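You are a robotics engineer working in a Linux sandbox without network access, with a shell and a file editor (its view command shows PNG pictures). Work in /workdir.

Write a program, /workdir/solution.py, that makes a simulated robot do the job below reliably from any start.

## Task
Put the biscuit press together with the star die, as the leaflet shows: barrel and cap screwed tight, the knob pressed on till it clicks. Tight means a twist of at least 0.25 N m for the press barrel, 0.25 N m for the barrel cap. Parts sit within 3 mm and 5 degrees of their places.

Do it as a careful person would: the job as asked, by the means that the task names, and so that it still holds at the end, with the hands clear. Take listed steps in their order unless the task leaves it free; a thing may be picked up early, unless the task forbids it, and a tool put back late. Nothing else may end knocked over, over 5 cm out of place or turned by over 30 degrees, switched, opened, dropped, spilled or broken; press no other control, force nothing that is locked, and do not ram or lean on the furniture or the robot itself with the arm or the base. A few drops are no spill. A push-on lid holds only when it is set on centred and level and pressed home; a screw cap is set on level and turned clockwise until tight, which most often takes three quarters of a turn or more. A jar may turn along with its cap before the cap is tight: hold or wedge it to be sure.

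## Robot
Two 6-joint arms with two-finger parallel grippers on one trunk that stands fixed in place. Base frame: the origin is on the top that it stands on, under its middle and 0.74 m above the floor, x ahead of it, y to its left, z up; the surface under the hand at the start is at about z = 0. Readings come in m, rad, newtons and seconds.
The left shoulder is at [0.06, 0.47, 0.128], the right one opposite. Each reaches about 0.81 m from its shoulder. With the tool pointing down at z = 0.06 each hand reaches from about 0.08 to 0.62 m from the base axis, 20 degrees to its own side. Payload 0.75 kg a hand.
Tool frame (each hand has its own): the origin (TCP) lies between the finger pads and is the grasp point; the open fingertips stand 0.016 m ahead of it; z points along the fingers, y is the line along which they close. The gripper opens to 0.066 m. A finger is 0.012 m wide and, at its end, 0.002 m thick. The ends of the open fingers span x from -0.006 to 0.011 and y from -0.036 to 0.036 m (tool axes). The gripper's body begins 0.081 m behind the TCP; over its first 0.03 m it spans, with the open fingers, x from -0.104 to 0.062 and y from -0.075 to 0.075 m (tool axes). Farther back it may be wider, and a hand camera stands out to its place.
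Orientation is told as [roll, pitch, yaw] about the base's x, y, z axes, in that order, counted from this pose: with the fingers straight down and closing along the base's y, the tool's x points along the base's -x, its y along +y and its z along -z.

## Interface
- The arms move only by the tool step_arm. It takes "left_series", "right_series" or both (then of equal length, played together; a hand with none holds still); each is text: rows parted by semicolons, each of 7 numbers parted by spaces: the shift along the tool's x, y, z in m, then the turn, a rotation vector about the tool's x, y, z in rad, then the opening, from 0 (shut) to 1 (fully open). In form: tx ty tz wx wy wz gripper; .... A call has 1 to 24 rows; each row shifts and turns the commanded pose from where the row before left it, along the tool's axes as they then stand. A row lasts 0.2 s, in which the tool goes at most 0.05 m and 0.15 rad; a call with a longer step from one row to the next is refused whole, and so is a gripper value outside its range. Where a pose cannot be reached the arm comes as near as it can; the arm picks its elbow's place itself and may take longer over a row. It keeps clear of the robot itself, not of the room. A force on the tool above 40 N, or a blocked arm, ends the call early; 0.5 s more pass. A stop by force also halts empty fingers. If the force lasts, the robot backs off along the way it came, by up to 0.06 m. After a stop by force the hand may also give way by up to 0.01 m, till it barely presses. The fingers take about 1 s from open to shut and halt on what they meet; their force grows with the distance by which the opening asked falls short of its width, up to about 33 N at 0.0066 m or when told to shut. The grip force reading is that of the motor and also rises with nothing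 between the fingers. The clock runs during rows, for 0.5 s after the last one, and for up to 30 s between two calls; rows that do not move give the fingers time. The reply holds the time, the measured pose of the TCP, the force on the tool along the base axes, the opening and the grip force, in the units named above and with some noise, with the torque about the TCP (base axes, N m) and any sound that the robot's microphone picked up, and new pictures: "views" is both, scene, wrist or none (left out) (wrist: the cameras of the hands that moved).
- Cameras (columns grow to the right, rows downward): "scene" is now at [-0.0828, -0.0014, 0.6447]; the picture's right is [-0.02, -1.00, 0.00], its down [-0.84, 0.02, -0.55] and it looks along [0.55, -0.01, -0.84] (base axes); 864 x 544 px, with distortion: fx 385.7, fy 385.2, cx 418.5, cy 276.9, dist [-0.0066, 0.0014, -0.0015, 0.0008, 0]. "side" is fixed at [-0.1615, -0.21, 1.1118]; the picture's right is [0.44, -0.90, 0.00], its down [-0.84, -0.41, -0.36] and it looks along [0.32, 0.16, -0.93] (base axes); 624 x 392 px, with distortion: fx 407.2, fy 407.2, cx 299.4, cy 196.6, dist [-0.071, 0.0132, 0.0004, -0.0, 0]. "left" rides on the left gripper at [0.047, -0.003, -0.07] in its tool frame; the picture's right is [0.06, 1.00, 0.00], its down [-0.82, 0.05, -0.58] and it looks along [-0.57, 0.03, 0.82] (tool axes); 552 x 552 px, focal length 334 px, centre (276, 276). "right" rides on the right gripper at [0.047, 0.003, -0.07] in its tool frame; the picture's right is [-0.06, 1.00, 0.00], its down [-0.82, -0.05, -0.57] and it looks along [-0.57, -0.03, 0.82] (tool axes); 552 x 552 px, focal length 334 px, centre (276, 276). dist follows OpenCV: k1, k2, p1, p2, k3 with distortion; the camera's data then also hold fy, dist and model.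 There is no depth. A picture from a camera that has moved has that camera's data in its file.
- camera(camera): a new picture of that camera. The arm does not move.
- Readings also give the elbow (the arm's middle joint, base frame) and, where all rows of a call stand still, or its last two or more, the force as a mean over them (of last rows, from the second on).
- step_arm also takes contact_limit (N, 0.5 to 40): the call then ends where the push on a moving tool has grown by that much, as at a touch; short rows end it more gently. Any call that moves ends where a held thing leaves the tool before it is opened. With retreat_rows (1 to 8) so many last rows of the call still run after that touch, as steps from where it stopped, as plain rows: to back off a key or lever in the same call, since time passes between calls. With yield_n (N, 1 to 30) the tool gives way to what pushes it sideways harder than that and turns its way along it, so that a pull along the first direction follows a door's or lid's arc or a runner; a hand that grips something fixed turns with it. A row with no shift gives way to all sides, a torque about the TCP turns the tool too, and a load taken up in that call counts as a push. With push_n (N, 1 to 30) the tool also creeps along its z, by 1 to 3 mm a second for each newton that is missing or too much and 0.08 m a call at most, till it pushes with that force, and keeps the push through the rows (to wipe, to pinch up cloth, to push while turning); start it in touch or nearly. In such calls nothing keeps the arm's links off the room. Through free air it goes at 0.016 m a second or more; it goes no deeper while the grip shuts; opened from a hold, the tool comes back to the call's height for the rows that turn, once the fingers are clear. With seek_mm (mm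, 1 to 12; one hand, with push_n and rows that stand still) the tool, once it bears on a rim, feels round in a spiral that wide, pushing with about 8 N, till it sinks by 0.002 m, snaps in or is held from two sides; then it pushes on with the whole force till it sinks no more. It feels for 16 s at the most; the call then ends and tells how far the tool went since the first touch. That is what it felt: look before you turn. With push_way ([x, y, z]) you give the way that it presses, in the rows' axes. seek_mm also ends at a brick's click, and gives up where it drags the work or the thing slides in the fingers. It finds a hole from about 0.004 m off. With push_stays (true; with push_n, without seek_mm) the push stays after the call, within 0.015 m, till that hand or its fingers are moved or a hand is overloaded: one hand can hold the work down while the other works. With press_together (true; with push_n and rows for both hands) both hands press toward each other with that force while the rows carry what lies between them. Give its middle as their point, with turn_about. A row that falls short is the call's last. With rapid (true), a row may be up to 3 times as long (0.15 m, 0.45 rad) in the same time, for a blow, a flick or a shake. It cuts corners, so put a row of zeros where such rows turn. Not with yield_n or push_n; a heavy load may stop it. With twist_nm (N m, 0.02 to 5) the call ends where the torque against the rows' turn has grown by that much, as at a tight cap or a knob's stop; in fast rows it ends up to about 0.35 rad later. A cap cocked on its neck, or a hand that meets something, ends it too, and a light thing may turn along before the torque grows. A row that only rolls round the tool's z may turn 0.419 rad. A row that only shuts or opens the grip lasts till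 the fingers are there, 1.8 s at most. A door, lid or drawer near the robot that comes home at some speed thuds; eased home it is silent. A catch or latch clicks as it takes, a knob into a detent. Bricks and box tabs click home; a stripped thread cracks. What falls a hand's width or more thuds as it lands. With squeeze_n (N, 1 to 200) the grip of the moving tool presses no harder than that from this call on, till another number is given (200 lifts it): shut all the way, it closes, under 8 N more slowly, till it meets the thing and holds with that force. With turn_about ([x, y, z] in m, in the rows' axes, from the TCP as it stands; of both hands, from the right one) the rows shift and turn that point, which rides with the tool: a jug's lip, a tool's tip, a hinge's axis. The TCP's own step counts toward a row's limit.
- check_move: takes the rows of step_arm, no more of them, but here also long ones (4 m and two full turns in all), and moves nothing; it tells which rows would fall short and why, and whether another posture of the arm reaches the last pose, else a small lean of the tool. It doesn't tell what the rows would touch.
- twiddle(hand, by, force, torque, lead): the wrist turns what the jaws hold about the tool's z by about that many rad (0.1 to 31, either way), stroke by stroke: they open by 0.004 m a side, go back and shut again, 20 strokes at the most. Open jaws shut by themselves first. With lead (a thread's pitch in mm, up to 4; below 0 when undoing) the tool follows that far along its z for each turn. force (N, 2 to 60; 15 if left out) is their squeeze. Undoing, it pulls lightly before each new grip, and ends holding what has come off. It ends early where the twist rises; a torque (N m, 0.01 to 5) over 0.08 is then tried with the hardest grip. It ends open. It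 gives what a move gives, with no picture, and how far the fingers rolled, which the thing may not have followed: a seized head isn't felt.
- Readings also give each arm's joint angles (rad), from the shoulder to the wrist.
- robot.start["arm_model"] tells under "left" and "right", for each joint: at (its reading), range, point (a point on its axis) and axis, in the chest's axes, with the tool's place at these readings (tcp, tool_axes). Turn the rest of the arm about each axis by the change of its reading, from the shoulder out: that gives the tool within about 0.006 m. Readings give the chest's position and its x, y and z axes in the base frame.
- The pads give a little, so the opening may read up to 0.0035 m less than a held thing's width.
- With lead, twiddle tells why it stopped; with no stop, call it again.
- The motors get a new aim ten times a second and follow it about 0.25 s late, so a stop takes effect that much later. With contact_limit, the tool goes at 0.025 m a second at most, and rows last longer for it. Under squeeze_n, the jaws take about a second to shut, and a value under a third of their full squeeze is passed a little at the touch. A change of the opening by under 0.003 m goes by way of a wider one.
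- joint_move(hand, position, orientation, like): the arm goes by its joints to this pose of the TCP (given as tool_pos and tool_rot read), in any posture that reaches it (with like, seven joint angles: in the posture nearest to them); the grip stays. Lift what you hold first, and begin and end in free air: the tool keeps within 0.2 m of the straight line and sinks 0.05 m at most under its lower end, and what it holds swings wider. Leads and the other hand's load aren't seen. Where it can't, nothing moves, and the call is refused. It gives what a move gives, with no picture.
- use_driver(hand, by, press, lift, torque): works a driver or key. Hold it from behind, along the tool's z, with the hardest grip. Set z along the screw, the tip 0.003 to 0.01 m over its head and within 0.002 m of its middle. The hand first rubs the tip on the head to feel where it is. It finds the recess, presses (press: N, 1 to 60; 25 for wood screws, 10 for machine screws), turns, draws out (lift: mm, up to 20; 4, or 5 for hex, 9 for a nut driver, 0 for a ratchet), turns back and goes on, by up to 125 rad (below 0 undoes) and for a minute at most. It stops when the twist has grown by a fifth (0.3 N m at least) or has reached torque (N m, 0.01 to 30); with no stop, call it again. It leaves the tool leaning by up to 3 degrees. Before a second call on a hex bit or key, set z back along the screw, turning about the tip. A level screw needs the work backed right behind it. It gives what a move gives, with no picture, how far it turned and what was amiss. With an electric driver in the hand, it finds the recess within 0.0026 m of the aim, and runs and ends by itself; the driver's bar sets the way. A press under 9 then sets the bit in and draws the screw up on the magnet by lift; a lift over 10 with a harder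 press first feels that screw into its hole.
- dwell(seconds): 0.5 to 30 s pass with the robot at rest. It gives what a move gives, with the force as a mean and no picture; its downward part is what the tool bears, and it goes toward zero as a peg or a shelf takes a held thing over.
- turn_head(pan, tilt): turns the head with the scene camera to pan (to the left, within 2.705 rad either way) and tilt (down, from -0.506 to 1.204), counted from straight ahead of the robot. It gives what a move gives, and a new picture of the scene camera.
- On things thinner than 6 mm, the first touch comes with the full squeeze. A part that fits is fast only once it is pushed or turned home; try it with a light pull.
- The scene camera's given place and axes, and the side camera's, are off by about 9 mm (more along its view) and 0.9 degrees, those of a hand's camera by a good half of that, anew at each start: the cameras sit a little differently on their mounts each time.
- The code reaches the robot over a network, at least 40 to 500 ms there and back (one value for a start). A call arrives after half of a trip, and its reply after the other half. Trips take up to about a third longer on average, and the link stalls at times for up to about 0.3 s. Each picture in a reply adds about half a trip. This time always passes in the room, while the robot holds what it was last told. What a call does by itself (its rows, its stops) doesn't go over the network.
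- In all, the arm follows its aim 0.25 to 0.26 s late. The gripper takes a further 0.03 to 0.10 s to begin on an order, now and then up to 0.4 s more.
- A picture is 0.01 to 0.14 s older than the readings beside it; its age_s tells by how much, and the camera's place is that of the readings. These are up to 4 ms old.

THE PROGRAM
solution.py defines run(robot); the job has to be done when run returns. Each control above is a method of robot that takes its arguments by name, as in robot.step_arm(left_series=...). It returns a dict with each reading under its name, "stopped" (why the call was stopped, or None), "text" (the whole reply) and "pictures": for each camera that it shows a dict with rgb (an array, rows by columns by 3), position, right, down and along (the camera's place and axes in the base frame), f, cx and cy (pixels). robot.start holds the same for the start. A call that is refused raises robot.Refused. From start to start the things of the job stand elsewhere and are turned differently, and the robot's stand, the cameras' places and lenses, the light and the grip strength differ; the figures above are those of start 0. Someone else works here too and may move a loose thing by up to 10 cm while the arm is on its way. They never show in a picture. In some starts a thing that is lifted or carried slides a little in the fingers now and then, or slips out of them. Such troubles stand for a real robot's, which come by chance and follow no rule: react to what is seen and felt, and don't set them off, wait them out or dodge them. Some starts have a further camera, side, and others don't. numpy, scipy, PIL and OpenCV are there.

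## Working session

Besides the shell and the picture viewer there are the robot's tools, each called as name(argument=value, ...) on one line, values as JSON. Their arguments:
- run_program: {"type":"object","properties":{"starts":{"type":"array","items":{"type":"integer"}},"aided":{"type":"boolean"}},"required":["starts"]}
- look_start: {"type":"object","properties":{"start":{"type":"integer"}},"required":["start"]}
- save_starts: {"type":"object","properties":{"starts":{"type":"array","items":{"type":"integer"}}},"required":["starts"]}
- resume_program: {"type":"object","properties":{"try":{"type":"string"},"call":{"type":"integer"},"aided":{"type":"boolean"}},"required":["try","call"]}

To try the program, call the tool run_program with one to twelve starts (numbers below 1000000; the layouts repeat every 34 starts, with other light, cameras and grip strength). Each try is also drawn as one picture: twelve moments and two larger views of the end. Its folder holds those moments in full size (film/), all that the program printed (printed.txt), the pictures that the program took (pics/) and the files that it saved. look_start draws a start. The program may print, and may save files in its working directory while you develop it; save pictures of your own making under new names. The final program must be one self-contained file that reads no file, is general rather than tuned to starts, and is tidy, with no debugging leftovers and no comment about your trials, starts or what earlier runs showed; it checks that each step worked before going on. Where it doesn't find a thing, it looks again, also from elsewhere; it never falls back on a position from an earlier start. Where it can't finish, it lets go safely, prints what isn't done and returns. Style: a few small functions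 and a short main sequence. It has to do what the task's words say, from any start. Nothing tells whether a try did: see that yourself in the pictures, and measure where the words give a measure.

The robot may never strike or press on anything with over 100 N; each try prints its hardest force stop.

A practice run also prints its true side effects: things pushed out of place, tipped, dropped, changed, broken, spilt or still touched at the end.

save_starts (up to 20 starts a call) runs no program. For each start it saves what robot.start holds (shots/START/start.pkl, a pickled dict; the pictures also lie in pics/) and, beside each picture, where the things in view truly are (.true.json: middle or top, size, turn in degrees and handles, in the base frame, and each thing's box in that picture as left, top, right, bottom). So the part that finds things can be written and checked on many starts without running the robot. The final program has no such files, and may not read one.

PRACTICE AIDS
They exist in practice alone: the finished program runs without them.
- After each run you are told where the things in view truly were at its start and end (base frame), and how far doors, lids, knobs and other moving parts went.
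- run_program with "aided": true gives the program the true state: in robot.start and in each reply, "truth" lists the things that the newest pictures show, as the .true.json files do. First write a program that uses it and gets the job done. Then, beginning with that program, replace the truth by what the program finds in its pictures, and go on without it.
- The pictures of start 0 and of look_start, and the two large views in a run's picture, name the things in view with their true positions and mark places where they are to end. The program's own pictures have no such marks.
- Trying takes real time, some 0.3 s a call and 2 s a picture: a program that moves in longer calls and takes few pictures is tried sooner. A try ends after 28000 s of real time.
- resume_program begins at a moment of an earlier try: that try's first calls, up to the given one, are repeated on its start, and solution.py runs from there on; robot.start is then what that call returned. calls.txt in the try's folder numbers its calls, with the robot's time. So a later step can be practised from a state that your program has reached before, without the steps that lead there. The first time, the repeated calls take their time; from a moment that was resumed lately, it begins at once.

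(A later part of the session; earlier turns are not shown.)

```bash
cd /workdir && cat src/g_survey.py src/h_bench.py src/i_plan.py
```

```text
# ---------------------------------------------------------------- finding things

COLOURS = {  # lower and upper bounds of log(red / green), log(blue / green) and the brightest channel
    "red": ([0.4, -0.6, 0], [3, 0.3, 300]), "yellow": ([-0.15, -4, 120], [0.45, -0.45, 300]),
    "green": ([-3, -3, 60], [-0.28, -0.33, 300]), "blue": ([-3, 0.1, 60], [0, 3, 300]),
    "black": ([-0.3, -0.5, 0], [0.35, 0.3, 125]), "plain": ([-0.3, -0.5, 40], [0.35, 0.2, 300])}
FOUND = 0.5


def find_leaflet(views, boards):
    shifts = corners(np.arange(0.06, 0.24, 0.003), np.arange(-0.15, 0.2, 0.003), [0])
    tries = []
    for yaw in np.arange(-18, 19, 1.5) * DEG:
        guess = level(*boards[:, :2].mean(0), yaw)
        scores = scan(LEAFLET, views[:1], guess, shifts)
        tries.append((scores.max(), shift(shifts[scores.argmax()]) @ guess))
    guess = max(tries, key=lambda item: item[0])[1]
    return fit(LEAFLET, best_views(LEAFLET, views, guess), guess, [0.004, 0.004, 0.001, 0, 0, 0.02], guess)


def coloured(view, colour):
    ratios = np.log((view.rgb[..., ::2] + 4) / (view.rgb[..., 1:2] + 4))
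    features, (low, high) = np.dstack([ratios, view.rgb.max(-1)]), COLOURS[colour]
    return np.maximum(((features > low) & (features < high)).all(-1), view.covered / np.float32(2))


def proposals(shape, view, rotations, spots):
    """The likeliest poses of a part that rests, turned in one of these ways, on one of these spots."""
    colour, found, cells = coloured(view, shape.colour), [], {}
    edges = (view.edge_maps.max(0) * (1 - view.covered) > 128).astype(np.uint8)
    pixels, scale = view.project(spots + Z * 0.015), norm(spots - view.camera[:3, 3]) / view.focal[0]
    gaps = sample(cv2.distanceTransform(1 - edges, cv2.DIST_L2, 3), pixels, 1000) * scale
    spots = spots[gaps < shape.corners[:, 0].max() + 5 * MM]
    probes = shape.skin(6 * MM)
    probes = probes[::len(probes) // 16]
    for rotation in rotations:
        offset = shape.resting(rotation)[:3, 3]
        places = spots[sample(colour, view.project(spots[:, None] + offset + probes @ rotation.T), 0).mean(1) > 0.55]
        tiles = view.project(places) // 90 @ [1, 100]
        for tile in np.unique(tiles):
            here = places[tiles == tile]
            scores = scan(shape, [view], pose(rotation, here.mean(0) + offset), here - here.mean(0))
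            for _ in range(3):
                best = here[scores.argmax()]
                found.append((scores.max(), tuple(best // 0.03), pose(rotation, best + offset)))
                scores[norm(here - best) < 0.015] = 0
    for _, cell, place in sorted(found, key=lambda item: -item[0]):
        cells.setdefault(cell, []).append(place)
    return [place for places in list(cells.values())[:50] for place in places[:4]]


def best_views(shape, views, place, count=6):
    """Those views that show the whole part largest."""
    def worth(view):
        return view.shows(view.project(apply(place, shape.hull))).mean() ** 2 / norm(view.camera[:3, 3] - place[:3, 3])
    return sorted(views, key=worth)[-count:]


def search(shape, views, spots, height):
    """The pose of a part that may lie on any of these spots or stand this high above them, or None."""
    lying = [turn(Z * yaw * DEG) @ turn(Y * tilt * DEG) for tilt in shape.tilts for yaw in range(0, 360, 12)]
    results = [(None, FOUND)]
    for count, (view, (rotations, up)) in enumerate(itertools.product(views, (([np.eye(3)], height), (lying, 0)))):
        tries = []
        for guess in proposals(shape, view, rotations, spots + Z * up):
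            ray = view.camera[:3, 3] - apply(guess, shape.middle)
            shifts = np.outer(np.arange(-4, 13, 2) * MM, ray / ray[2])[:, None] + corners(*[[-1.5, 0, 1.5]] * 2, [0]) * MM
            near = best_views(shape, views, guess)
            scores = scan(shape, near, guess, shifts.reshape(-1, 3))
            tries.append((scores.max(), shift(shifts.reshape(-1, 3)[scores.argmax()]) @ guess, near))
        for _, guess, near in sorted(tries, key=lambda item: -item[0])[:5]:
            place, share = fit(shape, near, guess, [0.004] * 3 + [0.1] * 3, shift(apply(guess, shape.middle)), coarse=(6, 4, 3))
            if norm((spots - apply(place, shape.middle))[:, :2]).min() < 3 * MM:
                results.append((place, share))
        if best_match(results)[1] > 0.75 - 0.01 * count:
            break
    return best_match(results)[0]


# ---------------------------------------------------------------- the table and what is on it

SEARCH_ORDER = ["die", "flower die", "ribbon die", "grip", "cap", "barrel", "plunger", "ring", "knob", "sleeve"]
FALLEN = 10 * DEG
SPARES, CONCENTRIC, REVERSIBLE = ["flower die", "ribbon die"], ["ring", "barrel", "grip", "cap"], ["sleeve"]
STANDS = [corners((-71, -49), (y - 11, y + 11), (0, 13)) * MM for y in (-75, 0, 75)]
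STANDS += [corners((12, 88), (y - 3, y + 3), (0, 13)) * MM for y in (6, 44)]


def part_solids(parts):
    solids = []
    for name, place in parts.items():
        hull = SHAPES[name].hull
        radius = norm(hull[:, :2])
        if name == "grip" and place[2, 3] > 0.05:
            solids.append(solid(apply(place, column([0 * Z, 6 * MM * Z], 56 * MM))))
            continue
        pieces = {"plunger": [hull[:, 2] < 0.02, radius < 0.005], "grip": [abs(hull[:, 0]) < 0.011, radius < 0.0305]}
        solids += [solid(apply(place, hull[piece])) for piece in pieces.get(name, [radius >= 0])]
    return solids


def top_of(name, place):
    return apply(place, 2 * SHAPES[name].middle)


def either_way(name, place):
    """Of a part whose two ends are alike, the pose with its top up or toward the nearer shoulder."""
    if name in REVERSIBLE and place[:3, 2] @ (unit(nearer_shoulder(place) - place[:3, 3]) * [1, 1, 0] + Z) < 0:
        return pose(place[:3, :3] @ DOWN, top_of(name, place))
    return place


def screens(*groups):
    return [(SHAPES[name], place) for parts in groups for name, place in parts.items()]


class Bench:
    """The arms, the things that stay put, the poses of the parts, and which of those are on the press."""

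    def __init__(self, robot):
        readings = dict(robot.start)
        self.robot, self.random = robot, np.random.default_rng(0)
        self.arms = [Arm(robot, hand, readings) for hand in SHOULDER]
        self.fixtures, self.parts, self.origins, self.press, self.failed = [], {}, {}, [], []

    def set_up(self):
        self.boards, views = calibrate(self.robot, self.arms, self.random)
        leaflet, share = find_leaflet(views, self.boards)
        if share < FOUND:
            raise Trouble("the leaflet is not to be seen")
        self.scene_camera, sheet = views[0].camera, apply(leaflet, LEAFLET.hull)
        blocks = [np.vstack([sheet, sheet + X * 0.3])] + TRUNK
        blocks += [apply(level(*self.boards[0]), stand) for stand in STANDS]
        blocks += [apply(level(*board), corners((-1, 1), (-1, 1), (0, 1)) * [*size / 2, BOARD_TOP - 3 * MM])
                   for board, size in zip(self.boards, BOARD_SIZES)]
        self.fixtures = [FLOOR, back_wall(self.boards, 0.38)] + [solid(block) for block in blocks]
        self.find(SEARCH_ORDER, views)

    def everything(self):
        """The poses of all parts, the carried ones too."""
        return {**self.parts, **{name: place for arm in self.arms for name, place in arm.carried(arm.tool).items()}}

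    def room(self, arm, without=(), width=None):
        """The room of an arm with its load, leaving out the parts that it is meant to touch."""
        other = self.arms[arm is self.arms[0]]
        parts = {name: place for name, place in self.everything().items() if name not in [*without, *arm.load]}
        solids = self.fixtures + part_solids(parts) + [solid(block) for block in other.blocks()]
        load = [apply(held, SHAPES[name].skin(8 * MM)) for name, held in arm.load.items() if name not in without]
        return Room(arm, solids, float(arm.reading("width")) if width is None else width, load)

    def off_boards(self, points):
        """How far the points lie outside each board."""
        return np.array([(abs(apply(inverse(level(*board)), points))[:, :2] - size / 2).max(1)
                         for board, size in zip(self.boards, BOARD_SIZES)])

    def ground(self, xs, ys):
        """A grid of points on the table and the boards, and their distances from the wall, the leaflet and the robot."""
        spots = corners(xs, ys, [0])
        spots[:, 2] = BOARD_TOP * (self.off_boards(spots).min(0) < 0)
        room = Room(self.arms[0], self.fixtures[1:len(TRUNK) + 3])
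        return spots, np.hstack([room.distances(row + Z * 0.015) for row in np.split(spots, len(xs))])

    def height(self, name):
        """How far above the press's foot one of its parts sits."""
        return norm((self.parts[name] - self.parts["ring"])[:3, 3])

    def unit_of(self, name):
        """A part and those that come along when it is lifted."""
        return [name] + [other for other in self.press if name in self.press and other != name]

    def press_top(self):
        return max(top_of(name, self.parts[name])[2] for name in self.press)

    def over_press(self, place):
        return bool(self.press) and "ring" in self.parts and norm((place - self.parts["ring"])[:2, 3]) < 0.02

    def record(self, name, place):
        """Notes where a part is; the whole press follows any of its close-fitting parts."""
        if name in self.press and name in CONCENTRIC:
            standing = abs((place - self.parts[name])[2, 3]) < 8 * MM and lean(place) < FALLEN
            for other in set(self.press) - {name}:
                move = shift([*(place - self.parts[other])[:2, 3], 0]) if standing else place @ inverse(self.parts[name])
                self.parts[other] = move @ self.parts[other]
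        self.parts[name] = place

    def sight(self, name, views, doubt):
        """Measures a part's pose anew from pictures of the place where it is expected."""
        guess, shape = self.parts[name], SHAPES[name]
        for view in views:
            view.screens = screens(self.parts, view.carried)
        place, share = locate(shape, views, guess, doubt, shift(top_of(name, guess)))
        if share < FOUND:
            raise Trouble(f"the {name} is not where it was expected", name)
        self.record(name, place)
        return place

    def still_there(self, name, views, least):
        shape, place = SHAPES[name], self.parts[name]
        views = best_views(shape, views, place, 4)
        for view in views:
            view.screens = screens(self.parts)
        return fit(shape, views, place, [0.001] * 3 + [0.01] * 3, shift(place[:3, 3]))[1] > least

    def find(self, names, views):
        """Searches the whole table for these parts."""
        spots, free = self.ground(np.arange(-0.14, 0.6, 0.003), np.arange(-0.56, 0.56, 0.003))
        spots = spots[(free[:2].min(0) > 0.012) & (free.min(0) > -0.015)]
        for name in sorted(SEARCH_ORDER, key=names.__contains__):
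            if name in names:
                place = search(SHAPES[name], views, spots, self.height(name) if name in self.press else 0)
                if place is not None:
                    self.record(name, either_way(name, place))
                elif name in self.press:
                    raise Trouble("the press is not to be seen")
                else:
                    self.parts.pop(name, None)
            for view in views if name in self.parts and name not in self.press else ():
                view.cover(apply(self.parts[name], SHAPES[name].hull), 1)

    def park(self):
        for arm in self.arms:
            if abs(arm.joints - arm.home).max() > 0.1:
                self.room(arm).travel(arm.home)

    def survey(self, suspect):
        """Checks with the arms parked that every part is where it was, and looks for those that are not."""
        self.park()
        views = [View(self.robot.camera(camera="scene")["pictures"]["scene"])]
        views[0].camera = self.scene_camera
        top = [name for name in self.press if name in CONCENTRIC][-1:]
        names = top + [name for name in SEARCH_ORDER if name not in self.press and (name in self.parts or name not in SPARES)]
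        lost = [name for name in names if name not in self.parts or name == suspect or not self.still_there(name, views, 0.45)]
        if lost:
            for arm in self.arms:
                views += board_views(Room(arm, [FLOOR - [0, 0, 0, 0.18]] + self.fixtures), self.boards, 5, self.random)
            lost = [name for name in lost if name not in self.parts or not self.still_there(name, views, 0.65)]
            for view in views:
                view.screens = []
            self.find(lost, views)


# ---------------------------------------------------------------- choosing grasps and places

SLIGHT, STEEP = (0, 15, -15, 30, -30), (45, -45, 55, -55, 70, -70, 85, -85)
GRASPS = {  # the contact's height on the part and distance ahead of the TCP, the width there, the tilts from its axis
    "ring": [(10, 9, 56, SLIGHT)],
    "die": [(2.5, 13.5, 47, SLIGHT[:3])],
    "barrel": [(93.5, 3, 54, SLIGHT), (58, 9, 47, STEEP[2:])],
    "plunger": [(130, 11, 9, (0, 15, -15, -55, -70, -85)), (130, 11, 9, (-30, -45))],
    "grip": [(3, 10, 60, SLIGHT), (3.5, 13.5, 60, SLIGHT[:3])],
    "cap": [(11.5, 9, 55, SLIGHT)],
    "sleeve": [(12, 10, 20, SLIGHT + STEEP)],
    "knob": [(21.5, 8, 33, (15, 30)), (21.5, 8, 33, SLIGHT + STEEP), (7, 8, 23, (135, -135))],
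}
PLAY, APPROACH, BACK = 14 * MM, 45 * MM, 80 * MM
STROKE = (-2.7, 2.5)


def hold(height, ahead, azimuth=0.0, tilt=0):
    """The tool's pose in a part's frame; height and ahead are in mm, the tilt in degrees."""
    return pose(tool_rotation(azimuth, tilt * DEG), Z * height * MM) @ shift([-1.5 * MM, 0, -ahead * MM])


def azimuths(name):
    return np.arange(0, 360, 180 if name == "grip" else 15) * DEG


def way_in(tool):
    """The steepest way down that runs between the fingers."""
    return unit(tool[:3, 1] * tool[2, 1] - Z)


def cheapest(options, name):
    cost, *choice = min(options, key=lambda option: option[0], default=[np.inf])
    if cost == np.inf:
        raise NoRoom(name)
    return choice


def drawback(bench, tool):
    """What speaks against a grasp: one finger lower than the other, and that a like one has failed."""
    failures = sum(norm(difference(tool, other) * [20, 20, 20, 1, 1, 1]) < 0.7 for other in bench.failed)
    return 3 * tool[2, 1] ** 2 + (3 * failures if failures < 2 else np.inf)


def plan_grasp(bench, name, place, goals, rise):
    """The arm, the hold and its width with which a part is best brought from a place down onto one of the goals."""
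    lifted, options = apply(shift(Z * 8 * MM) @ place, SHAPES[name].skin(8 * MM)), []
    if bench.room(bench.arms[0], [name] + bench.press).distances(lifted)[len(bench.fixtures):].min() < -2 * MM:
        raise NoRoom(name)
    upward = np.pi / 2 if name == "grip" else np.arctan2(place[2, 1], place[2, 0])
    for arm, (rank, (height, ahead, width, tilts)) in itertools.product(bench.arms, enumerate(GRASPS[name])):
        opening = min(width * MM + PLAY, FULL_OPENING)
        here, there = bench.room(arm, [name], opening), bench.room(arm, bench.unit_of(name), opening)
        for tilt in tilts:
            holds = [hold(height, ahead, upward + azimuth, tilt) for azimuth in azimuths(name)]
            picks = [(here.strain(tool, -way_in(tool) * (APPROACH + 0.02)) + drawback(bench, tool), inverse(place) @ tool)
                     for tool in place @ holds if tool[2, 2] < -0.5 and abs(tool[2, 1]) < 0.55]
            if goals and min((cost for cost, _ in picks), default=np.inf) < np.inf:
                put = min(there.strain(goal @ grasp, Z * rise) for goal in goals for grasp in holds)
                options += [(cost + put + abs(tilt) / 60 + rank, arm, grasp, width * MM) for cost, grasp in picks]
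    for cost, arm, grasp, width in sorted(options, key=lambda option: option[0])[:40]:
        if cost < np.inf and arm.admits(place @ grasp):
            return arm, grasp, width
    raise NoRoom(name)


def can_move(bench, name, place, goals):
    try:
        return bool(plan_grasp(bench, name, place, goals, APPROACH))
    except NoRoom:
        return False


def plan_put(bench, arm, goals, rise):
    """The pose, of these or turned about their axes, to which the gripped part is best brought from above."""
    room = bench.room(arm, arm.load, min(arm.reading("width") + PLAY, FULL_OPENING))
    goals = [goal @ level(0, 0, azimuth) for goal in goals for azimuth in azimuths(arm.gripped)]
    return cheapest([(room.strain(goal @ inverse(arm.held), Z * rise), goal) for goal in goals], arm.gripped)[0]


def turning_hold(arm, name, place):
    """The straight hold on a part that leaves the wrist a whole stroke to turn."""
    height, ahead = GRASPS[name][0][:2]
    return hold(height, ahead, arm.solve(place @ hold(height, ahead))[5] - STROKE[0])


def plan_turning(bench, name, moves, side):
    """Which arm turns a part, which holds the press from the side, how the press is moved for that, and the side hold."""
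    options, place = [], bench.parts[name]
    for (worker, helper), move in itertools.product((bench.arms, bench.arms[::-1]), moves):
        above, beside = bench.room(worker, bench.press, FULL_OPENING), bench.room(helper, bench.press, FULL_OPENING)
        cost = sum(above.strain(at @ turning_hold(worker, name, at), Z * rise)
                   for at, rise in ((place, APPROACH + 0.02), (move @ place, 0.01)))
        for azimuth in np.arange(0, 360, 7.5) * DEG:
            grasp = hold(*side[:2], azimuth, side[2])
            tool = shift((move @ bench.parts["ring"])[:3, 3]) @ grasp
            options.append((cost + beside.strain(tool, -tool[:3, 2] * BACK), worker, helper, move, grasp))
    return cheapest(options, name)


def spacing(spots, name, place):
    """How far the spots are from a part, as seen from above."""
    points = apply(place, SHAPES[name].skin(15 * MM))
    return norm(spots[:, None, :2] - points[:, :2]).min(1)


def flat_spots(bench):
    """Spots on the bare table or the plain board, their distances from tall fixtures and from each shoulder."""
    spots, free = bench.ground(np.arange(0, 0.5, 0.01), np.arange(-0.4, 0.401, 0.01))
    outside, free = bench.off_boards(spots), free.min(0)
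    good = (outside[0] > 0.04) & (abs(outside[1]) > 0.04) & (free > 0.05)
    return spots[good], free[good], np.array([norm((spots[good] - at)[:, :2]) for at in SHOULDER.values()])


def choose_site(bench):
    """The spot that both arms reach and where the press has the most room."""
    spots, free, reach = flat_spots(bench)
    cost = np.exp((reach.max(0) - 0.515) / 0.015) + np.exp((0.07 - free) / 0.015)
    for name, place in bench.parts.items():
        if name != "ring" and name not in bench.press:
            crowding = np.exp((0.07 - spacing(spots, name, place)) / 0.02)
            cost += crowding if name in SPARES + ["die", "grip"] else np.minimum(crowding, 1.5)
    return spots[cost.argmin()]


def lying_on(spot, name):
    """The pose of a part that lies on this spot with its top toward the nearer shoulder."""
    shape, way = SHAPES[name], nearer_shoulder(spot) - spot[:3, 3]
    return spot @ shape.resting(turn(Z * np.arctan2(way[1], way[0])) @ turn(Y * shape.tilts[0] * DEG))


def parking_spots(bench, name, count=4):
    """A few poses away from everything else in which a part may be stood."""
    spots, free, reach = flat_spots(bench)
    site = bench.parts["ring"][:3, 3] if bench.press and "ring" in bench.parts else choose_site(bench)
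    room = np.min([free, norm(spots - site) - 0.06] + [spacing(spots, *item) for item in bench.parts.items()
                                                       if item[0] != name], 0)
    carry, goals = norm(spots - bench.everything()[name][:3, 3]), []
    cost = np.exp((0.08 - room) / 0.02) + ((reach.min(0) - 0.38) / 0.2) ** 2 + carry
    for _ in range(count):
        goals.append(shift(spots[cost.argmin()]))
        cost[norm(spots - goals[-1][:3, 3]) < 0.1] = np.inf
    return goals
```

```bash
cd /workdir && for d in runs/04[2467]_start*; do echo -n "$d gf $(grep -o 'gf [0-9.]*' $d/log.txt | awk '$2>15{s+=$2;n++} END{printf "%.1f", s/n}') | "; grep -B2 'SITS cap' $d/log.txt | grep 'sight cap' | awk 'NR%2==0' | sed -E 's/.*sight cap \[ *[-0-9.]+ +[-0-9.]+ +([-0-9.]+) *\].*moved \[ *[-0-9.]+ +[-0-9.]+ +([-0-9.]+) *\].*/\1 (\2)/' | tr '\n' ' '; echo -n " | barrel "; grep -B2 'SITS barrel' $d/log.txt | grep 'sight' | sed -E 's/.*sight ([a-z]+) \[ *[-0-9.]+ +[-0-9.]+ +([-0-9.]+) *\].*moved \[ *[-0-9.]+ +[-0-9.]+ +([-0-9.]+) *\].*/\1 \2 (\3)/' | tr '\n' ' '; echo; done
```

```text
runs/042_start47 gf 27.6 | 116.1 (-0.3) 110.2 (-0.3)  | barrel ring 0.8 (0.1) barrel 15.6 (-0.2) ring 1. (-0.1) barrel 8.9 (-0.5) 
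runs/042_start48 gf 30.0 | 115.5 (-0.8) 110.3 (-0.)  | barrel ring -0.3 (-0.2) barrel 14.7 (-0.) ring 0.8 (-0.) barrel 9.2 (-0.1) 
runs/042_start50 gf 21.9 | 116.3 (0.5) 109.8 (0.1)  | barrel ring 0. (-0.1) barrel 15. (-0.) ring 0.2 (-0.) barrel 8.8 (0.1) 
runs/042_start53 gf 27.6 | 116.4 (-0.) 110.7 (0.3)  | barrel ring 0.6 (0.1) barrel 14.9 (-0.7) ring 0.9 (-0.) barrel 8.9 (-0.5) 
runs/042_start57 gf 28.9 | 115.8 (-0.2) 109.3 (-0.7)  | barrel ring 0.1 (0.2) barrel 15.2 (0.) ring 0.5 (0.) barrel 8.6 (-0.4) 
runs/042_start59 gf 28.0 | 114.9 (-1.) 110.2 (0.2)  | barrel ring -1.1 (-0.1) barrel 13.8 (-0.1) ring 0.5 (-0.1) barrel 8.9 (-0.1) 
runs/042_start62 gf 32.7 | 115.7 (-0.) 110. (0.3)  | barrel ring 0. (0.2) barrel 14.7 (-0.4) ring 0.2 (0.1) barrel 8.1 (-0.6) 
runs/042_start66 gf 33.0 | 115.8 (-0.5) 109.7 (-0.6)  | barrel ring -0.4 (1.5) barrel 15.1 (0.5) ring 0.8 (-0.) barrel 9.1 (-0.2) 
runs/044_start35 gf 32.8 | 115.8 (-0.4) 110.3 (0.1)  | barrel ring 0.1 (0.1) barrel 14.6 (-0.4) ring 0.7 (0.1) barrel 9. (-0.3) 
runs/044_start36 gf 26.9 | 115.5 (-0.) 109.5 (-0.)  | barrel ring -0.1 (0.1) barrel 14.6 (-0.3) ring 0.1 (-0.1) barrel 8.3 (-0.3) 
runs/044_start37 gf 30.1 | 116.5 (0.3) 110.1 (-0.1)  | barrel ring 0.6 (0.1) barrel 15.1 (-0.6) ring 0.8 (-0.1) barrel 9. (-0.3) 
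runs/044_start38 gf 32.8 | 115.4 (-0.8) 110.2 (0.1)  | barrel ring -0.4 (0.4) barrel 14.9 (0.2) ring 0.7 (0.2) barrel 9.2 (0.1) 
runs/044_start40 gf 32.9 | 116.7 (0.4) 110.4 (0.1)  | barrel ring -0.1 (-0.1) barrel 14.5 (-0.4) ring 0.8 (-0.) barrel 9. (-0.2) 
runs/044_start47 gf 27.8 | 115.9 (0.3) 110. (0.4)  | barrel ring 0.1 (-0.3) barrel 14.5 (-0.6) ring 0.1 (-0.3) barrel 8.6 (-0.) 
runs/044_start48 gf 29.7 | 115.8 (-0.3) 110. (-0.2)  | barrel ring -0.3 (0.) barrel 14.9 (0.2) ring 0.7 (-0.2) barrel 8.9 (-0.3) 
runs/044_start50 gf 22.0 | 115.7 (-0.6) 109.9 (-0.4)  | barrel ring 0.1 (0.3) barrel 14.9 (-0.2) ring 0.8 (0.2) barrel 8.9 (-0.4) 
runs/046_start39 gf 22.9 | 115.8 (-0.1) 108.9 (-1.)  | barrel ring -0.6 (0.1) barrel 14.2 (-0.2) ring 0.4 (0.1) barrel 8.7 (-0.2) 
runs/046_start42 gf 32.5 | 115.9 (-1.) 110.7 (-0.2)  | barrel ring -0. (0.) barrel 15.2 (0.2) ring 1.4 (0.4) barrel 9.6 (-0.4) 
runs/046_start44 gf 32.8 | 116.2 (-0.4) 110.2 (-0.4)  | barrel ring 0.2 (0.) barrel 15.1 (-0.1) ring 1.1 (-0.1) barrel 9.2 (-0.4) 
runs/046_start49 gf 33.0 | 115.4 (-0.8) 109.8 (-0.5)  | barrel ring -0.1 (0.2) barrel 14.9 (-0.) ring 0.8 (0.3) barrel 8.7 (-0.6) 
runs/046_start51 gf 32.5 | 116.1 (-0.2) 110. (-0.3)  | barrel ring 0.8 (0.1) barrel 15.3 (-0.5) ring 0.9 (0.2) barrel 9.4 (0.) 
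runs/046_start52 gf 21.9 | 115.2 (0.) 109.5 (0.3)  | barrel ring -0.8 (0.4) barrel 14.2 (0.) ring -0.3 (0.) barrel 8.1 (-0.) 
runs/046_start54 gf 33.0 | 115.9 (-0.2) 110.2 (0.1)  | barrel ring 0.3 (0.3) barrel 15.2 (-0.1) ring 0.6 (-0.3) barrel 8.7 (-0.4) 
runs/046_start81 gf 32.9 | 116.1 (-0.1) 109.9 (-0.3)  | barrel ring 0.8 (0.2) barrel 15.4 (-0.4) ring 0.7 (0.2) barrel 9. (-0.2) 
runs/047_start55 gf 32.9 | 115.3 (0.) 109.4 (0.2)  | barrel ring -0.5 (0.2) barrel 14.8 (0.4) ring -0.2 (0.) barrel 8. (-0.3) 
runs/047_start56 gf 23.9 | 113.7 (-0.1) 109.9 (2.1) 109.3 (1.5)  | barrel ring -1.7 (0.2) barrel 12.6 (-0.8) ring -1.7 (-0.2) barrel 6.7 (-0.1) 
runs/047_start58 gf 27.8 | 115. (-0.6) 108.9 (-0.7)  | barrel ring -0.1 (0.2) barrel 14.5 (-0.4) ring 0.1 (0.1) barrel 8.4 (-0.2) 
runs/047_start60 gf 33.0 | 116. (-0.3) 110.4 (0.1)  | barrel ring 0.1 (-0.3) barrel 14.6 (-0.5) ring 0.8 (-0.1) barrel 8.8 (-0.4) 
runs/047_start61 gf 24.9 | 115.2 (-0.9) 109.6 (-0.5)  | barrel ring -0.5 (-0.) barrel 14.7 (0.1) ring 0.7 (0.) barrel 8.6 (-0.6) 
runs/047_start64 gf 24.9 | 115.8 (-0.2) 109.9 (-0.1)  | barrel ring 0.4 (0.3) barrel 14.9 (-0.5) ring 0.5 (0.3) barrel 9.1 (0.1) 
runs/047_start67 gf 20.0 | 115.5 (0.3) 109.5 (0.3)  | barrel ring -0.4 (0.3) barrel 14.5 (-0.2) ring -0.3 (0.4) barrel 8.9 (0.7) 
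runs/047_start81 gf 32.9 | 116.6 (-0.1) 110.5 (-0.2)  | barrel ring 0.2 (0.1) barrel 15.2 (-0.1) ring 1.2 (0.1) barrel 9.6 (-0.1) 
```

```bash
cd /workdir && cat dev/hooks.py && cat build.sh dev/sum.sh dev/sub.py
```

```text
# ======== development hooks
import pickle, os, sys, time, glob, traceback
np.set_printoptions(precision=1, suppress=True, linewidth=200)
S = dict(n=0, t=0, pic=0, truth={})
def log(*a):
    with open('log.txt', 'a') as f: print('%4d %4.0f' % (S['n'], S['t']), *a, file=f)
def show(T): return '%s tilt %s' % (T[:3, 3] * 1e3, T[:2, 2] / DEG)
class Proxy:
    def __init__(s, robot): s.r = robot; s.start = dict(robot.start); S['truth'].update({t['name']: t for t in s.start.get('truth', [])}); s.Refused = robot.Refused
    def __getattr__(s, name):
        def f(**a):
            S['n'] += 1
            try: r = getattr(s.r, name)(**a)
            except s.r.Refused as e: log('  ** REFUSED', name, e, a, [x.joints.round(2).tolist() for x in S['bench'].arms]); raise
            if name == 'joint_move' and abs(np.array(r[a['hand'] + '_joint angles']) - a['like']).max() > .15: log('  ** OTHER POSTURE', r[a['hand'] + '_joint angles'], np.round(a['like'], 2).tolist())
            S['t'] = r.get('t', S['t'])
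            S['pic'] += len(r.get('pictures', {}))
            for t in r.get('truth', []): S['truth'][t['name']] = t
            odd = [l for l in r['text'].split('\n') if l and not l.startswith(('left_', 'right_', 'chest', 'head', 't:', 'stops so far')) and 'allow a turn' not in l]
            if odd and name not in ('camera', 'turn_head', 'check_move'): log('  **', name, str(odd)[:330])
            return r
        return f
def overlay(views, shape, T, tag):
    ims = []
    for v in views[-3:]:
        im = np.ascontiguousarray(np.clip(v.rgb, 0, 255).astype(np.uint8)[..., ::-1])
        for u in v.outline(shape, T, 6)[1]: cv2.circle(im, tuple(np.round(np.clip(u, -999, 1999) * 16).astype(int)), 14, (255, 255, 0), -1, cv2.LINE_AA, 4)
        ims.append(cv2.copyMakeBorder(im, 0, 552 - len(im), 0, 0, 0))
    cv2.imwrite('o%04d_%s.jpg' % (S['n'], tag), np.hstack(ims))
def named(shape): return next((n for n, s in SHAPES.items() if s is shape), 'leaflet')
def wrap(owner, name):
    def deco(f):
        old = owner[name] if isinstance(owner, dict) else getattr(owner, name)
        new = lambda *a, **k: f(old, *a, **k)
        owner.__setitem__(name, new) if isinstance(owner, dict) else setattr(owner, name, new)
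    return deco
G = globals()
@wrap(G, 'locate')
def _(old, shape, views, guess, doubt, pivot=None):
    S['sweeps'] = []; T, s = old(shape, views, guess, doubt, pivot); who = sys._getframe(2).f_code.co_name
    log('   ', who[:7], named(shape), show(T), 'moved', (apply(T, shape.middle) - apply(guess, shape.middle)) * 1e3, 'share %.2f' % s, ' '.join(S['sweeps']) if len(S['sweeps']) > 1 else ''); overlay(views, shape, T, named(shape)[:6] + '_' + who[:4])
    rec(kind='locate', who=who, name=named(shape), place=T, guess=guess, doubt=doubt, pivot=pivot, share=s, cameras=[v.camera for v in views], pics=[getattr(v, 'n', 0) for v in views], screens=[[(named(a), p) for a, p in v.screens] for v in views], covered=[np.packbits(v.covered) for v in views]); return T, s
TRUE = {'ring': 'die ring', 'die': 'star die', 'barrel': 'press barrel', 'plunger': 'plunger', 'grip': 'finger grip', 'cap': 'barrel cap', 'sleeve': 'stop sleeve', 'knob': 'plunger knob'}
def rec(**k):
    with open('rec.pkl', 'ab') as f: pickle.dump(dict(n=S['n'], truth=dict(S['truth']), **k), f)
@wrap(G, 'lower')
def _(old, arm, goal, height):
    b = S['bench']; k = dict(kind='lower', name=arm.gripped, hand=arm.hand, tool=arm.tool, held=arm.held, camera=arm.camera(arm.joints), goal=goal.copy(), parts=dict(b.parts), who=sys._getframe(2).f_code.co_name, q=arm.joints)
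    t = dict(S['truth']); r = old(arm, goal, height); rec(left=r, before=t, after=arm.tool, **k)
    if k['who'] == 'enter' and TRUE[k['name']] in t:
        n, g = k['name'], FITTING[k['name']][0]
        e = apply(k['tool'] @ k['held'], SHAPES[n].middle) - t[TRUE[n]]['centre'], apply(b.parts[g], SHAPES[g].middle) - t[TRUE[g]]['centre']
        log('    ERR', n, (e[0] - e[1]) * 1e3, 'tool', k['tool'][:3, :3].T @ (e[0] - e[1]) * 1e3, 'abs', e[0] * 1e3, e[1] * 1e3)
    return r
@wrap(View, '__init__')
def _(old, v, p):
    old(v, p); v.n = S['pic']
@wrap(Bench, 'find')
def _(old, b, names, views):
    rec(kind='find', names=list(names), pics=[v.n for v in views], cameras=[v.camera for v in views], covered=[np.packbits(v.covered) for v in views], state={n: v for n, v in vars(b).items() if n not in ('robot', 'arms')})
    old(b, names, views)
    for n in names:
        t = S['truth'].get(TRUE.get(n))
        if t and n in b.parts and norm(apply(b.parts[n], SHAPES[n].middle) - t['centre']) > .015: log('!!!! FALSE FIND', n, t['centre'])
@wrap(G, 'sweep')
def _(old, *a):
    r = old(*a); S['sweeps'].append('%.2f' % r[1]); return r
@wrap(G, 'search')
def _(old, shape, *a):
    T = old(shape, *a); log('   search', named(shape), None if T is None else show(T)); return T
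@wrap(Bench, 'still_there')
def _(old, b, name, views, least):
    r = old(b, name, views, least)
    if not r: log('   not there:', name, len(views))
    return r
@wrap(G, 'adjust')
def _(old, *a):
    r = old(*a); log('calibrated', np.array(r[1]) * 100, r[0] * 1e3); return r
@wrap(G, 'plan_grasp')
def _(old, b, name, at, *a):
    arm, g, w = old(b, name, at, *a)
    if sys._getframe(2).f_code.co_name == 'fetch': log('  grasp', name, arm.hand, 'tilt', round(np.arcsin(-g[2, 0]) / DEG), 'roll', round(np.arcsin((at @ g)[2, 1]) / DEG), 'q', arm.solve(at @ g))
    return arm, g, w
@wrap(G, 'plan_turning')
def _(old, *a):
    r = old(*a); log('  worker', r[0].hand, r[2][:3, 3] * 1e3, r[3][:3, 2]); return r
@wrap(G, 'sits')
def _(old, b, name, h):
    r = old(b, name, h); log('   SITS', name, r); return r
@wrap(Room, 'route')
def _(old, r, a, b, m):
    p = old(r, a, b, m)
    if m < .01 or (p and len(p) > 3) or min(r.clearance(a), r.clearance(b)) < 0: log('    route m', m, p and len(p), 'ends %.0f %.0f' % (r.clearance(a) * 1e3, r.clearance(b) * 1e3), sys._getframe(3).f_code.co_name)
    return p
@wrap(Arm, 'creep')
def _(old, arm, target, point=np.zeros(3), *a, **k):
    n = S['n']; r = old(arm, target, point, *a, **k)
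    log('    creep', arm.hand, 'left %.1f' % (r * 1e3), 'miss', (apply(target, point) - apply(arm.tool, point)) * 1e3, 'calls', S['n'] - n, 'F', arm.reading('wrist_force'), 'q', arm.joints); return r
@wrap(Arm, 'look')
def _(old, arm):
    v = old(arm); v.n = S['pic']; return v
@wrap(Arm, 'ease')
def _(old, arm, b=3):
    f, z = arm.reading('wrist_force')[2], arm.tool[2, 3]; old(arm, b)
    if f >= b: log('    ease %.1f -> %.1f dz %.1f' % (f, arm.reading('wrist_force')[2], (arm.tool[2, 3] - z) * 1e3))
@wrap(Arm, 'grip')
def _(old, arm, w):
    T, o = arm.tool, arm.opening; old(arm, w)
    if w == 0 or o == 0: log('    grip', arm.hand, 'w %.1f' % (arm.reading('width') * 1e3), 'gf', arm.reading('gripper_force'), 'moved', (arm.tool - T)[:3, 3] * 1e3, 'F', arm.reading('wrist_force'))
@wrap(Arm, 'seek')
def _(old, arm):
    T = arm.tool; old(arm); log('    SEEK moved', (arm.tool - T)[:3, 3] * 1e3, 'F', arm.reading('wrist_force'))
@wrap(G, 'roll')
def _(old, arm, *a, **k):
    r = old(arm, *a, **k); other = 'left' if arm.hand == 'right' else 'right'
    log('     j5 %.2f Mz %.2f other %.2f' % (arm.joints[5], arm.reading('wrist_torque')[2], arm.readings[other + '_wrist_torque'][2]), 'F', arm.reading('wrist_force'), arm.tool[:3, 3] * 1e3, 'w %.1f' % (arm.reading('width') * 1e3)); return r
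_init = Trouble.__init__
def _loud(self, *a):
    _init(self, *a)
    if 'can_move' not in [f.name for f in traceback.extract_stack()]: log('!!!! TROUBLE', a[0], [f.name for f in traceback.extract_stack()[-7:-1] if f.name not in ('_', '<lambda>')])
Trouble.__init__ = _loud
@wrap(G, 'attempt')
def _(old, b, step, *a):
    S['bench'] = b; k = next(i for i, s in enumerate(STEPS) if s[1:] == (step, *a))
    if k == 0 and b.robot.start['t'] > 0:
        f = glob.glob('/workdir/runs/%s*/ck_*_%s.pkl' % tuple(open('/workdir/dev/resume.txt').read().split()))[-1]; k, S['n'], state, arms, pics = pickle.load(open(f, 'rb')); log('resumed', f)
        vars(b).update(state); [vars(x).update(s) for x, s in zip(b.arms, arms)]
        b.robot.start['pictures'] = {h: {**p, 'rgb': np.zeros((552, 552, 3), np.uint8)} for h, p in pics.items()}
        del sys._getframe(2).f_locals['left'][:k]; return
    log('STEP', k - 1, STEPS[k][0], 'cpu %.0f' % time.process_time())
    if k:
        b.arms[0].call('dwell', seconds=.5)
        state = {n: v for n, v in vars(b).items() if n not in ('robot', 'arms')}; arms = [{n: v for n, v in vars(x).items() if n not in ('robot', 'readings')} for x in b.arms]
        pickle.dump((k - 1, S['n'], state, arms, {h: {**b.robot.start['pictures'][h], 'rgb': None} for h in SHOULDER}), open('ck_%.1f_%d.pkl' % (S['t'], S['n']), 'wb')); log('checkpoint call', S['n'])
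    return old(b, step, *a)
@wrap(G, 'run')
def _(old, robot):
    try: old(Proxy(robot))
    except Exception: log(traceback.format_exc()); raise
    log('END cpu %.0f' % time.process_time())
_run = run
def run(robot): _run(robot)
@wrap(Arm, 'admits')
def _(old, arm, T):
    r = old(arm, T)
    if not r: log('    not admitted', arm.hand, arm.solve(T))
    return r
#!/bin/bash
# build.sh [devtail]  -> solution.py ; dev/sol.py is the importable copy
cd /workdir; cat src/*.py > dev/sol.py; cp dev/sol.py solution.py
if [ -n "$1" ]; then cat dev/hooks.py "$1" >> solution.py; fi
python3 -m pyflakes dev/sol.py 2>/dev/null; python3 -c "import ast;ast.parse(open('/workdir/solution.py').read())"
#!/bin/bash
# sum.sh RUN : short summary of each start
for d in /workdir/runs/$1_start*; do echo "== $(basename $d) $(grep -c STEP $d/log.txt) steps; $(tail -1 $d/log.txt | cut -c1-60)"; grep "TROUBLE\|FALSE\|leant\|False\|SEEK\|Traceback\|REFUSED\|not there\|route m 0.00\|route m -\|thud\|left the\|slip" $d/log.txt | cut -c1-${2:-170} | head -${3:-14}; done
def sub(f,*pairs):
    f='/workdir/'+(f if '.' in f else 'src/'+f+'.py');s=open(f).read()
    for a,b in zip(pairs[::2],pairs[1::2]):
        assert a in s,(f,a)
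        s=s.replace(a,b)
    open(f,'w').write(s)
def cut(f,a,b,new):
    f='/workdir/'+(f if '.' in f else 'src/'+f+'.py');s=open(f).read();i=s.index(a);j=s.index(b,i) if b else len(s)
    open(f,'w').write(s[:i]+new+s[j:])
```

```bash
cd /workdir && for d in runs/047_start67 runs/046_start52 runs/044_start50 runs/046_start39 runs/047_start61 runs/047_start60; do echo "== $d"; grep -A14 'torque grew' $d/log.txt | grep 'j5\|torque grew' | sed -E 's/ F \[.*\] \[/ [/' | cut -c1-100 | awk '/torque grew/{printf "\n -- "; next} {printf "%s:%s/%s ", $4,$6,$8}'; echo; done
```

```text
== runs/047_start67

 -- 1.06:-0.22/0.12 1.06:0.20/-0.22 1.08:0.39/-0.33 1.11:0.43/-0.38 1.14:0.52/-0.46 
 -- 0.56:-0.30/0.24 0.56:0.08/-0.03 0.59:0.13/-0.11 0.62:0.22/-0.09 0.64:0.24/-0.21 0.67:0.34/-0.21 0.70:0.35/-0.23 0.73:0.37/-0.27 0.76:0.38/-0.27 0.79:0.28/-0.19 0.83:0.25/-0.24 
 -- 1.05:-0.16/0.12 1.05:0.24/-0.19 1.06:0.37/-0.27 1.11:0.31/-0.23 1.15:0.19/-0.24 1.17:0.28/-0.16 1.21:0.29/-0.24 1.23:0.36/-0.24 1.25:0.43/-0.29 
== runs/046_start52

 -- 1.63:-0.24/0.12 1.64:0.22/-0.13 1.65:0.41/-0.32 1.68:0.47/-0.35 
 -- 0.53:-0.21/0.21 0.52:0.09/0.00 0.55:0.23/-0.14 0.57:0.27/-0.18 0.60:0.32/-0.18 0.63:0.42/-0.24 0.66:0.35/-0.33 0.70:0.00/-0.13 0.73:0.16/-0.10 0.76:0.20/-0.09 0.79:0.16/-0.15 
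 -- 1.01:-0.13/0.15 1.01:0.21/-0.05 1.03:0.47/-0.28 
== runs/044_start50

 -- 1.14:-0.08/0.09 1.14:0.23/-0.08 1.16:0.42/-0.27 
 -- 0.56:-0.26/0.21 0.56:0.12/-0.10 0.56:0.42/-0.31 
== runs/046_start39

 -- 1.05:-0.23/0.06 1.05:0.24/-0.17 1.07:0.38/-0.34 1.10:0.50/-0.38 
 -- 0.56:-0.32/0.20 0.56:0.08/-0.08 0.57:0.37/-0.30 0.61:0.18/-0.18 0.64:0.26/-0.23 0.67:0.34/-0.25 0.69:0.36/-0.31 0.73:0.32/-0.35 0.75:0.34/-0.35 0.79:0.36/-0.37 0.81:0.50/-0.38 
 -- 1.76:-0.02/-0.08 1.76:0.32/-0.24 1.78:0.54/-0.45 
== runs/047_start61

 -- 1.42:-0.29/0.22 1.42:0.12/-0.04 1.43:0.42/-0.27 
 -- 0.54:-0.35/0.27 0.54:0.15/-0.10 0.54:0.42/-0.25 
== runs/047_start60

 -- 1.98:-0.14/0.05 1.98:0.22/-0.18 2.00:0.46/-0.29 
 -- 0.54:-0.38/0.26 0.54:0.09/-0.04 0.56:0.07/0.01 0.59:0.18/-0.10 0.61:0.24/-0.10 0.64:0.33/-0.21 0.66:0.40/-0.30 0.68:0.48/-0.29 
```

```bash
cd /workdir && grep -H "left the tool\|thud" runs/0{37,38,39,4?}_start*/log.txt | cut -c1-170; echo; grep -H "TROUBLE" runs/04[2467]_start*/log.txt | cut -c1-170 | awk -F'!!!!' '{print $1, $2}' | head -70
```

```text
runs/038_start1/log.txt:1123 1537   ** step_arm ['stopped in row 1 (left hand): the held thing left the tool; the commanded pose is now the measured one']
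runs/044_start37/log.txt: 217  267   ** step_arm ['stopped in row 1 (right hand): the held thing left the tool; the commanded pose is now the measured one']
runs/044_start37/log.txt: 217  267 !!!! TROUBLE stopped in row 1 (right hand): the held thing left the tool; the commanded pose is now the measured one ['come_over', 'hov
runs/047_start56/log.txt: 947 1128   ** step_arm ['stopped in row 1 (left hand): the held thing left the tool; the commanded pose is now the measured one']

runs/042_start47/log.txt: 628  782   TROUBLE the fingers did not close on the cap ['attempt', 'mount', 'put_on', 'fetch', 'take_hold', 'clasp']
runs/042_start47/log.txt: 984 1245   TROUBLE the fingers met something on their way to the sleeve ['mount', 'put_on', 'stand_up', 'move', 'fetch', 'take_hold']
runs/042_start47/log.txt:1009 1273   TROUBLE the fingers met something on their way to the sleeve ['mount', 'put_on', 'stand_up', 'move', 'fetch', 'take_hold']
runs/042_start47/log.txt:1033 1301   TROUBLE the fingers met something on their way to the sleeve ['mount', 'put_on', 'stand_up', 'move', 'fetch', 'take_hold']
runs/042_start47/log.txt:1057 1327   TROUBLE the fingers met something on their way to the sleeve ['mount', 'put_on', 'stand_up', 'move', 'fetch', 'take_hold']
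runs/042_start47/log.txt:1082 1355   TROUBLE the fingers met something on their way to the sleeve ['mount', 'put_on', 'stand_up', 'move', 'fetch', 'take_hold']
runs/042_start48/log.txt: 117  149   TROUBLE the ring is not where it was expected ['attempt', 'place_ring', 'move', 'fetch', 'take_hold', 'sight']
runs/042_start48/log.txt: 357  417   TROUBLE the barrel is not where it was expected ['mount', 'confirm', 'sits', 'sight']
runs/042_start48/log.txt:1293 1528   TROUBLE the knob is not seen in the hand ['attempt', 'mount', 'put_on', 'enter', 'poise', 'measure_load']
runs/042_start48/log.txt:1301 1537   TROUBLE the knob is not seen in the hand ['get_ready', 'free_hands', 'put_aside', 'set_down', 'poise', 'measure_load']
runs/042_start50/log.txt:1070 1236   TROUBLE the knob is not where it was expected ['attempt', 'mount', 'put_on', 'fetch', 'take_hold', 'sight']
runs/042_start50/log.txt:1134 1323   TROUBLE the knob is not where it was expected ['put_on', 'stand_up', 'move', 'fetch', 'take_hold', 'sight']
runs/042_start50/log.txt:1146 1340   TROUBLE the knob is not where it was expected ['put_on', 'stand_up', 'move', 'fetch', 'take_hold', 'sight']
runs/042_start50/log.txt:1158 1359   TROUBLE the knob is not where it was expected ['put_on', 'stand_up', 'move', 'fetch', 'take_hold', 'sight']
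runs/042_start50/log.txt:1170 1378   TROUBLE the knob is not where it was expected ['put_on', 'stand_up', 'move', 'fetch', 'take_hold', 'sight']
runs/042_start53/log.txt: 455  618   TROUBLE the barrel is not where it was expected ['attempt', 'mount', 'put_on', 'enter', 'sight']
runs/042_start53/log.txt: 961 1238   TROUBLE the fingers did not close on the sleeve ['attempt', 'mount', 'put_on', 'fetch', 'take_hold', 'clasp']
runs/042_start62/log.txt: 107  165   TROUBLE there is no room to handle the ring ['move', 'fetch', 'plan_grasp', '__init__']
runs/042_start66/log.txt: 266  318   TROUBLE the right arm refused a move: it found no way there; nothing moved ['put_on', 'enter', 'inspect', 'travel', 'swing', 'call
runs/042_start66/log.txt: 305  388   TROUBLE the ring is not where it was expected ['mount', 'confirm', 'sits', 'sight']
runs/044_start37/log.txt: 217  267   TROUBLE stopped in row 1 (right hand): the held thing left the tool; the commanded pose is now the measured one ['come_over', 'hov
runs/044_start37/log.txt:1085 1416   TROUBLE the knob does not sit where it should ['run', 'attempt', 'mount', 'confirm']
runs/044_start47/log.txt: 899 1176   TROUBLE the fingers did not get to the sleeve ['mount', 'put_on', 'stand_up', 'move', 'fetch', 'take_hold']
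runs/044_start47/log.txt: 977 1262   TROUBLE the fingers did not get to the sleeve ['mount', 'put_on', 'stand_up', 'move', 'fetch', 'take_hold']
runs/044_start47/log.txt:1060 1356   TROUBLE the fingers did not get to the sleeve ['mount', 'put_on', 'stand_up', 'move', 'fetch', 'take_hold']
runs/044_start47/log.txt:1136 1440   TROUBLE the fingers did not get to the sleeve ['mount', 'put_on', 'stand_up', 'move', 'fetch', 'take_hold']
runs/044_start47/log.txt:1217 1531   TROUBLE the fingers did not get to the sleeve ['mount', 'put_on', 'stand_up', 'move', 'fetch', 'take_hold']
runs/044_start48/log.txt: 907 1110   TROUBLE the fingers did not close on the sleeve ['put_on', 'stand_up', 'move', 'fetch', 'take_hold', 'clasp']
runs/044_start48/log.txt: 963 1167   TROUBLE there is no room to handle the sleeve ['put_on', 'stand_up', 'plan_grasp', 'cheapest']
runs/046_start42/log.txt: 913 1372   TROUBLE the fingers did not close on the sleeve ['attempt', 'mount', 'put_on', 'fetch', 'take_hold', 'clasp']
runs/046_start51/log.txt: 634  872   TROUBLE the fingers did not close on the cap ['attempt', 'mount', 'put_on', 'fetch', 'take_hold', 'clasp']
runs/046_start54/log.txt: 181  224   TROUBLE the ring is not where it was expected ['attempt', 'place_ring', 'move', 'fetch', 'take_hold', 'sight']
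runs/046_start81/log.txt: 863 1044   TROUBLE the right arm refused a move: it found no way there; nothing moved ['attempt', 'tighten_cap', 'travel', 'swing', 'call']
runs/046_start81/log.txt: 888 1068   TROUBLE there is no room to handle the sleeve ['move', 'fetch', 'plan_grasp', '__init__']
runs/046_start81/log.txt: 972 1161   TROUBLE the right arm refused a move: it found no way there; nothing moved ['set_down', 'poise', 'come_over', 'travel', 'swing', '
runs/046_start81/log.txt:1166 1355   TROUBLE the plunger is not where it was expected ['attempt', 'mount', 'put_on', 'enter', 'sight']
runs/046_start81/log.txt:1166 1355   TROUBLE there is no room to handle the sleeve ['free_hands', 'put_aside', 'set_down', 'plan_put', 'cheapest', '__init__']
runs/046_start81/log.txt:1248 1440   TROUBLE the press has fallen over ['run', 'attempt', 'get_ready', 'right_press']
runs/046_start81/log.txt:1249 1440   TROUBLE the press has fallen over ['run', 'attempt', 'get_ready', 'right_press']
runs/046_start81/log.txt:1250 1440   TROUBLE the press has fallen over ['run', 'attempt', 'get_ready', 'right_press']
runs/047_start56/log.txt: 878 1052   TROUBLE the cap does not sit where it should ['run', 'attempt', 'tighten_cap', 'confirm']
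runs/047_start56/log.txt: 973 1163   TROUBLE the cap is not where it was expected ['attempt', 'tighten_cap', 'take_hold', 'sight']
runs/047_start58/log.txt: 854 1105   TROUBLE the left arm refused a move: it found no way there; nothing moved ['attempt', 'tighten_cap', 'travel', 'swing', 'call']
runs/047_start81/log.txt:1115 1277   TROUBLE the right arm refused a move: it found no way there; nothing moved ['set_down', 'poise', 'come_over', 'travel', 'swing', '
```

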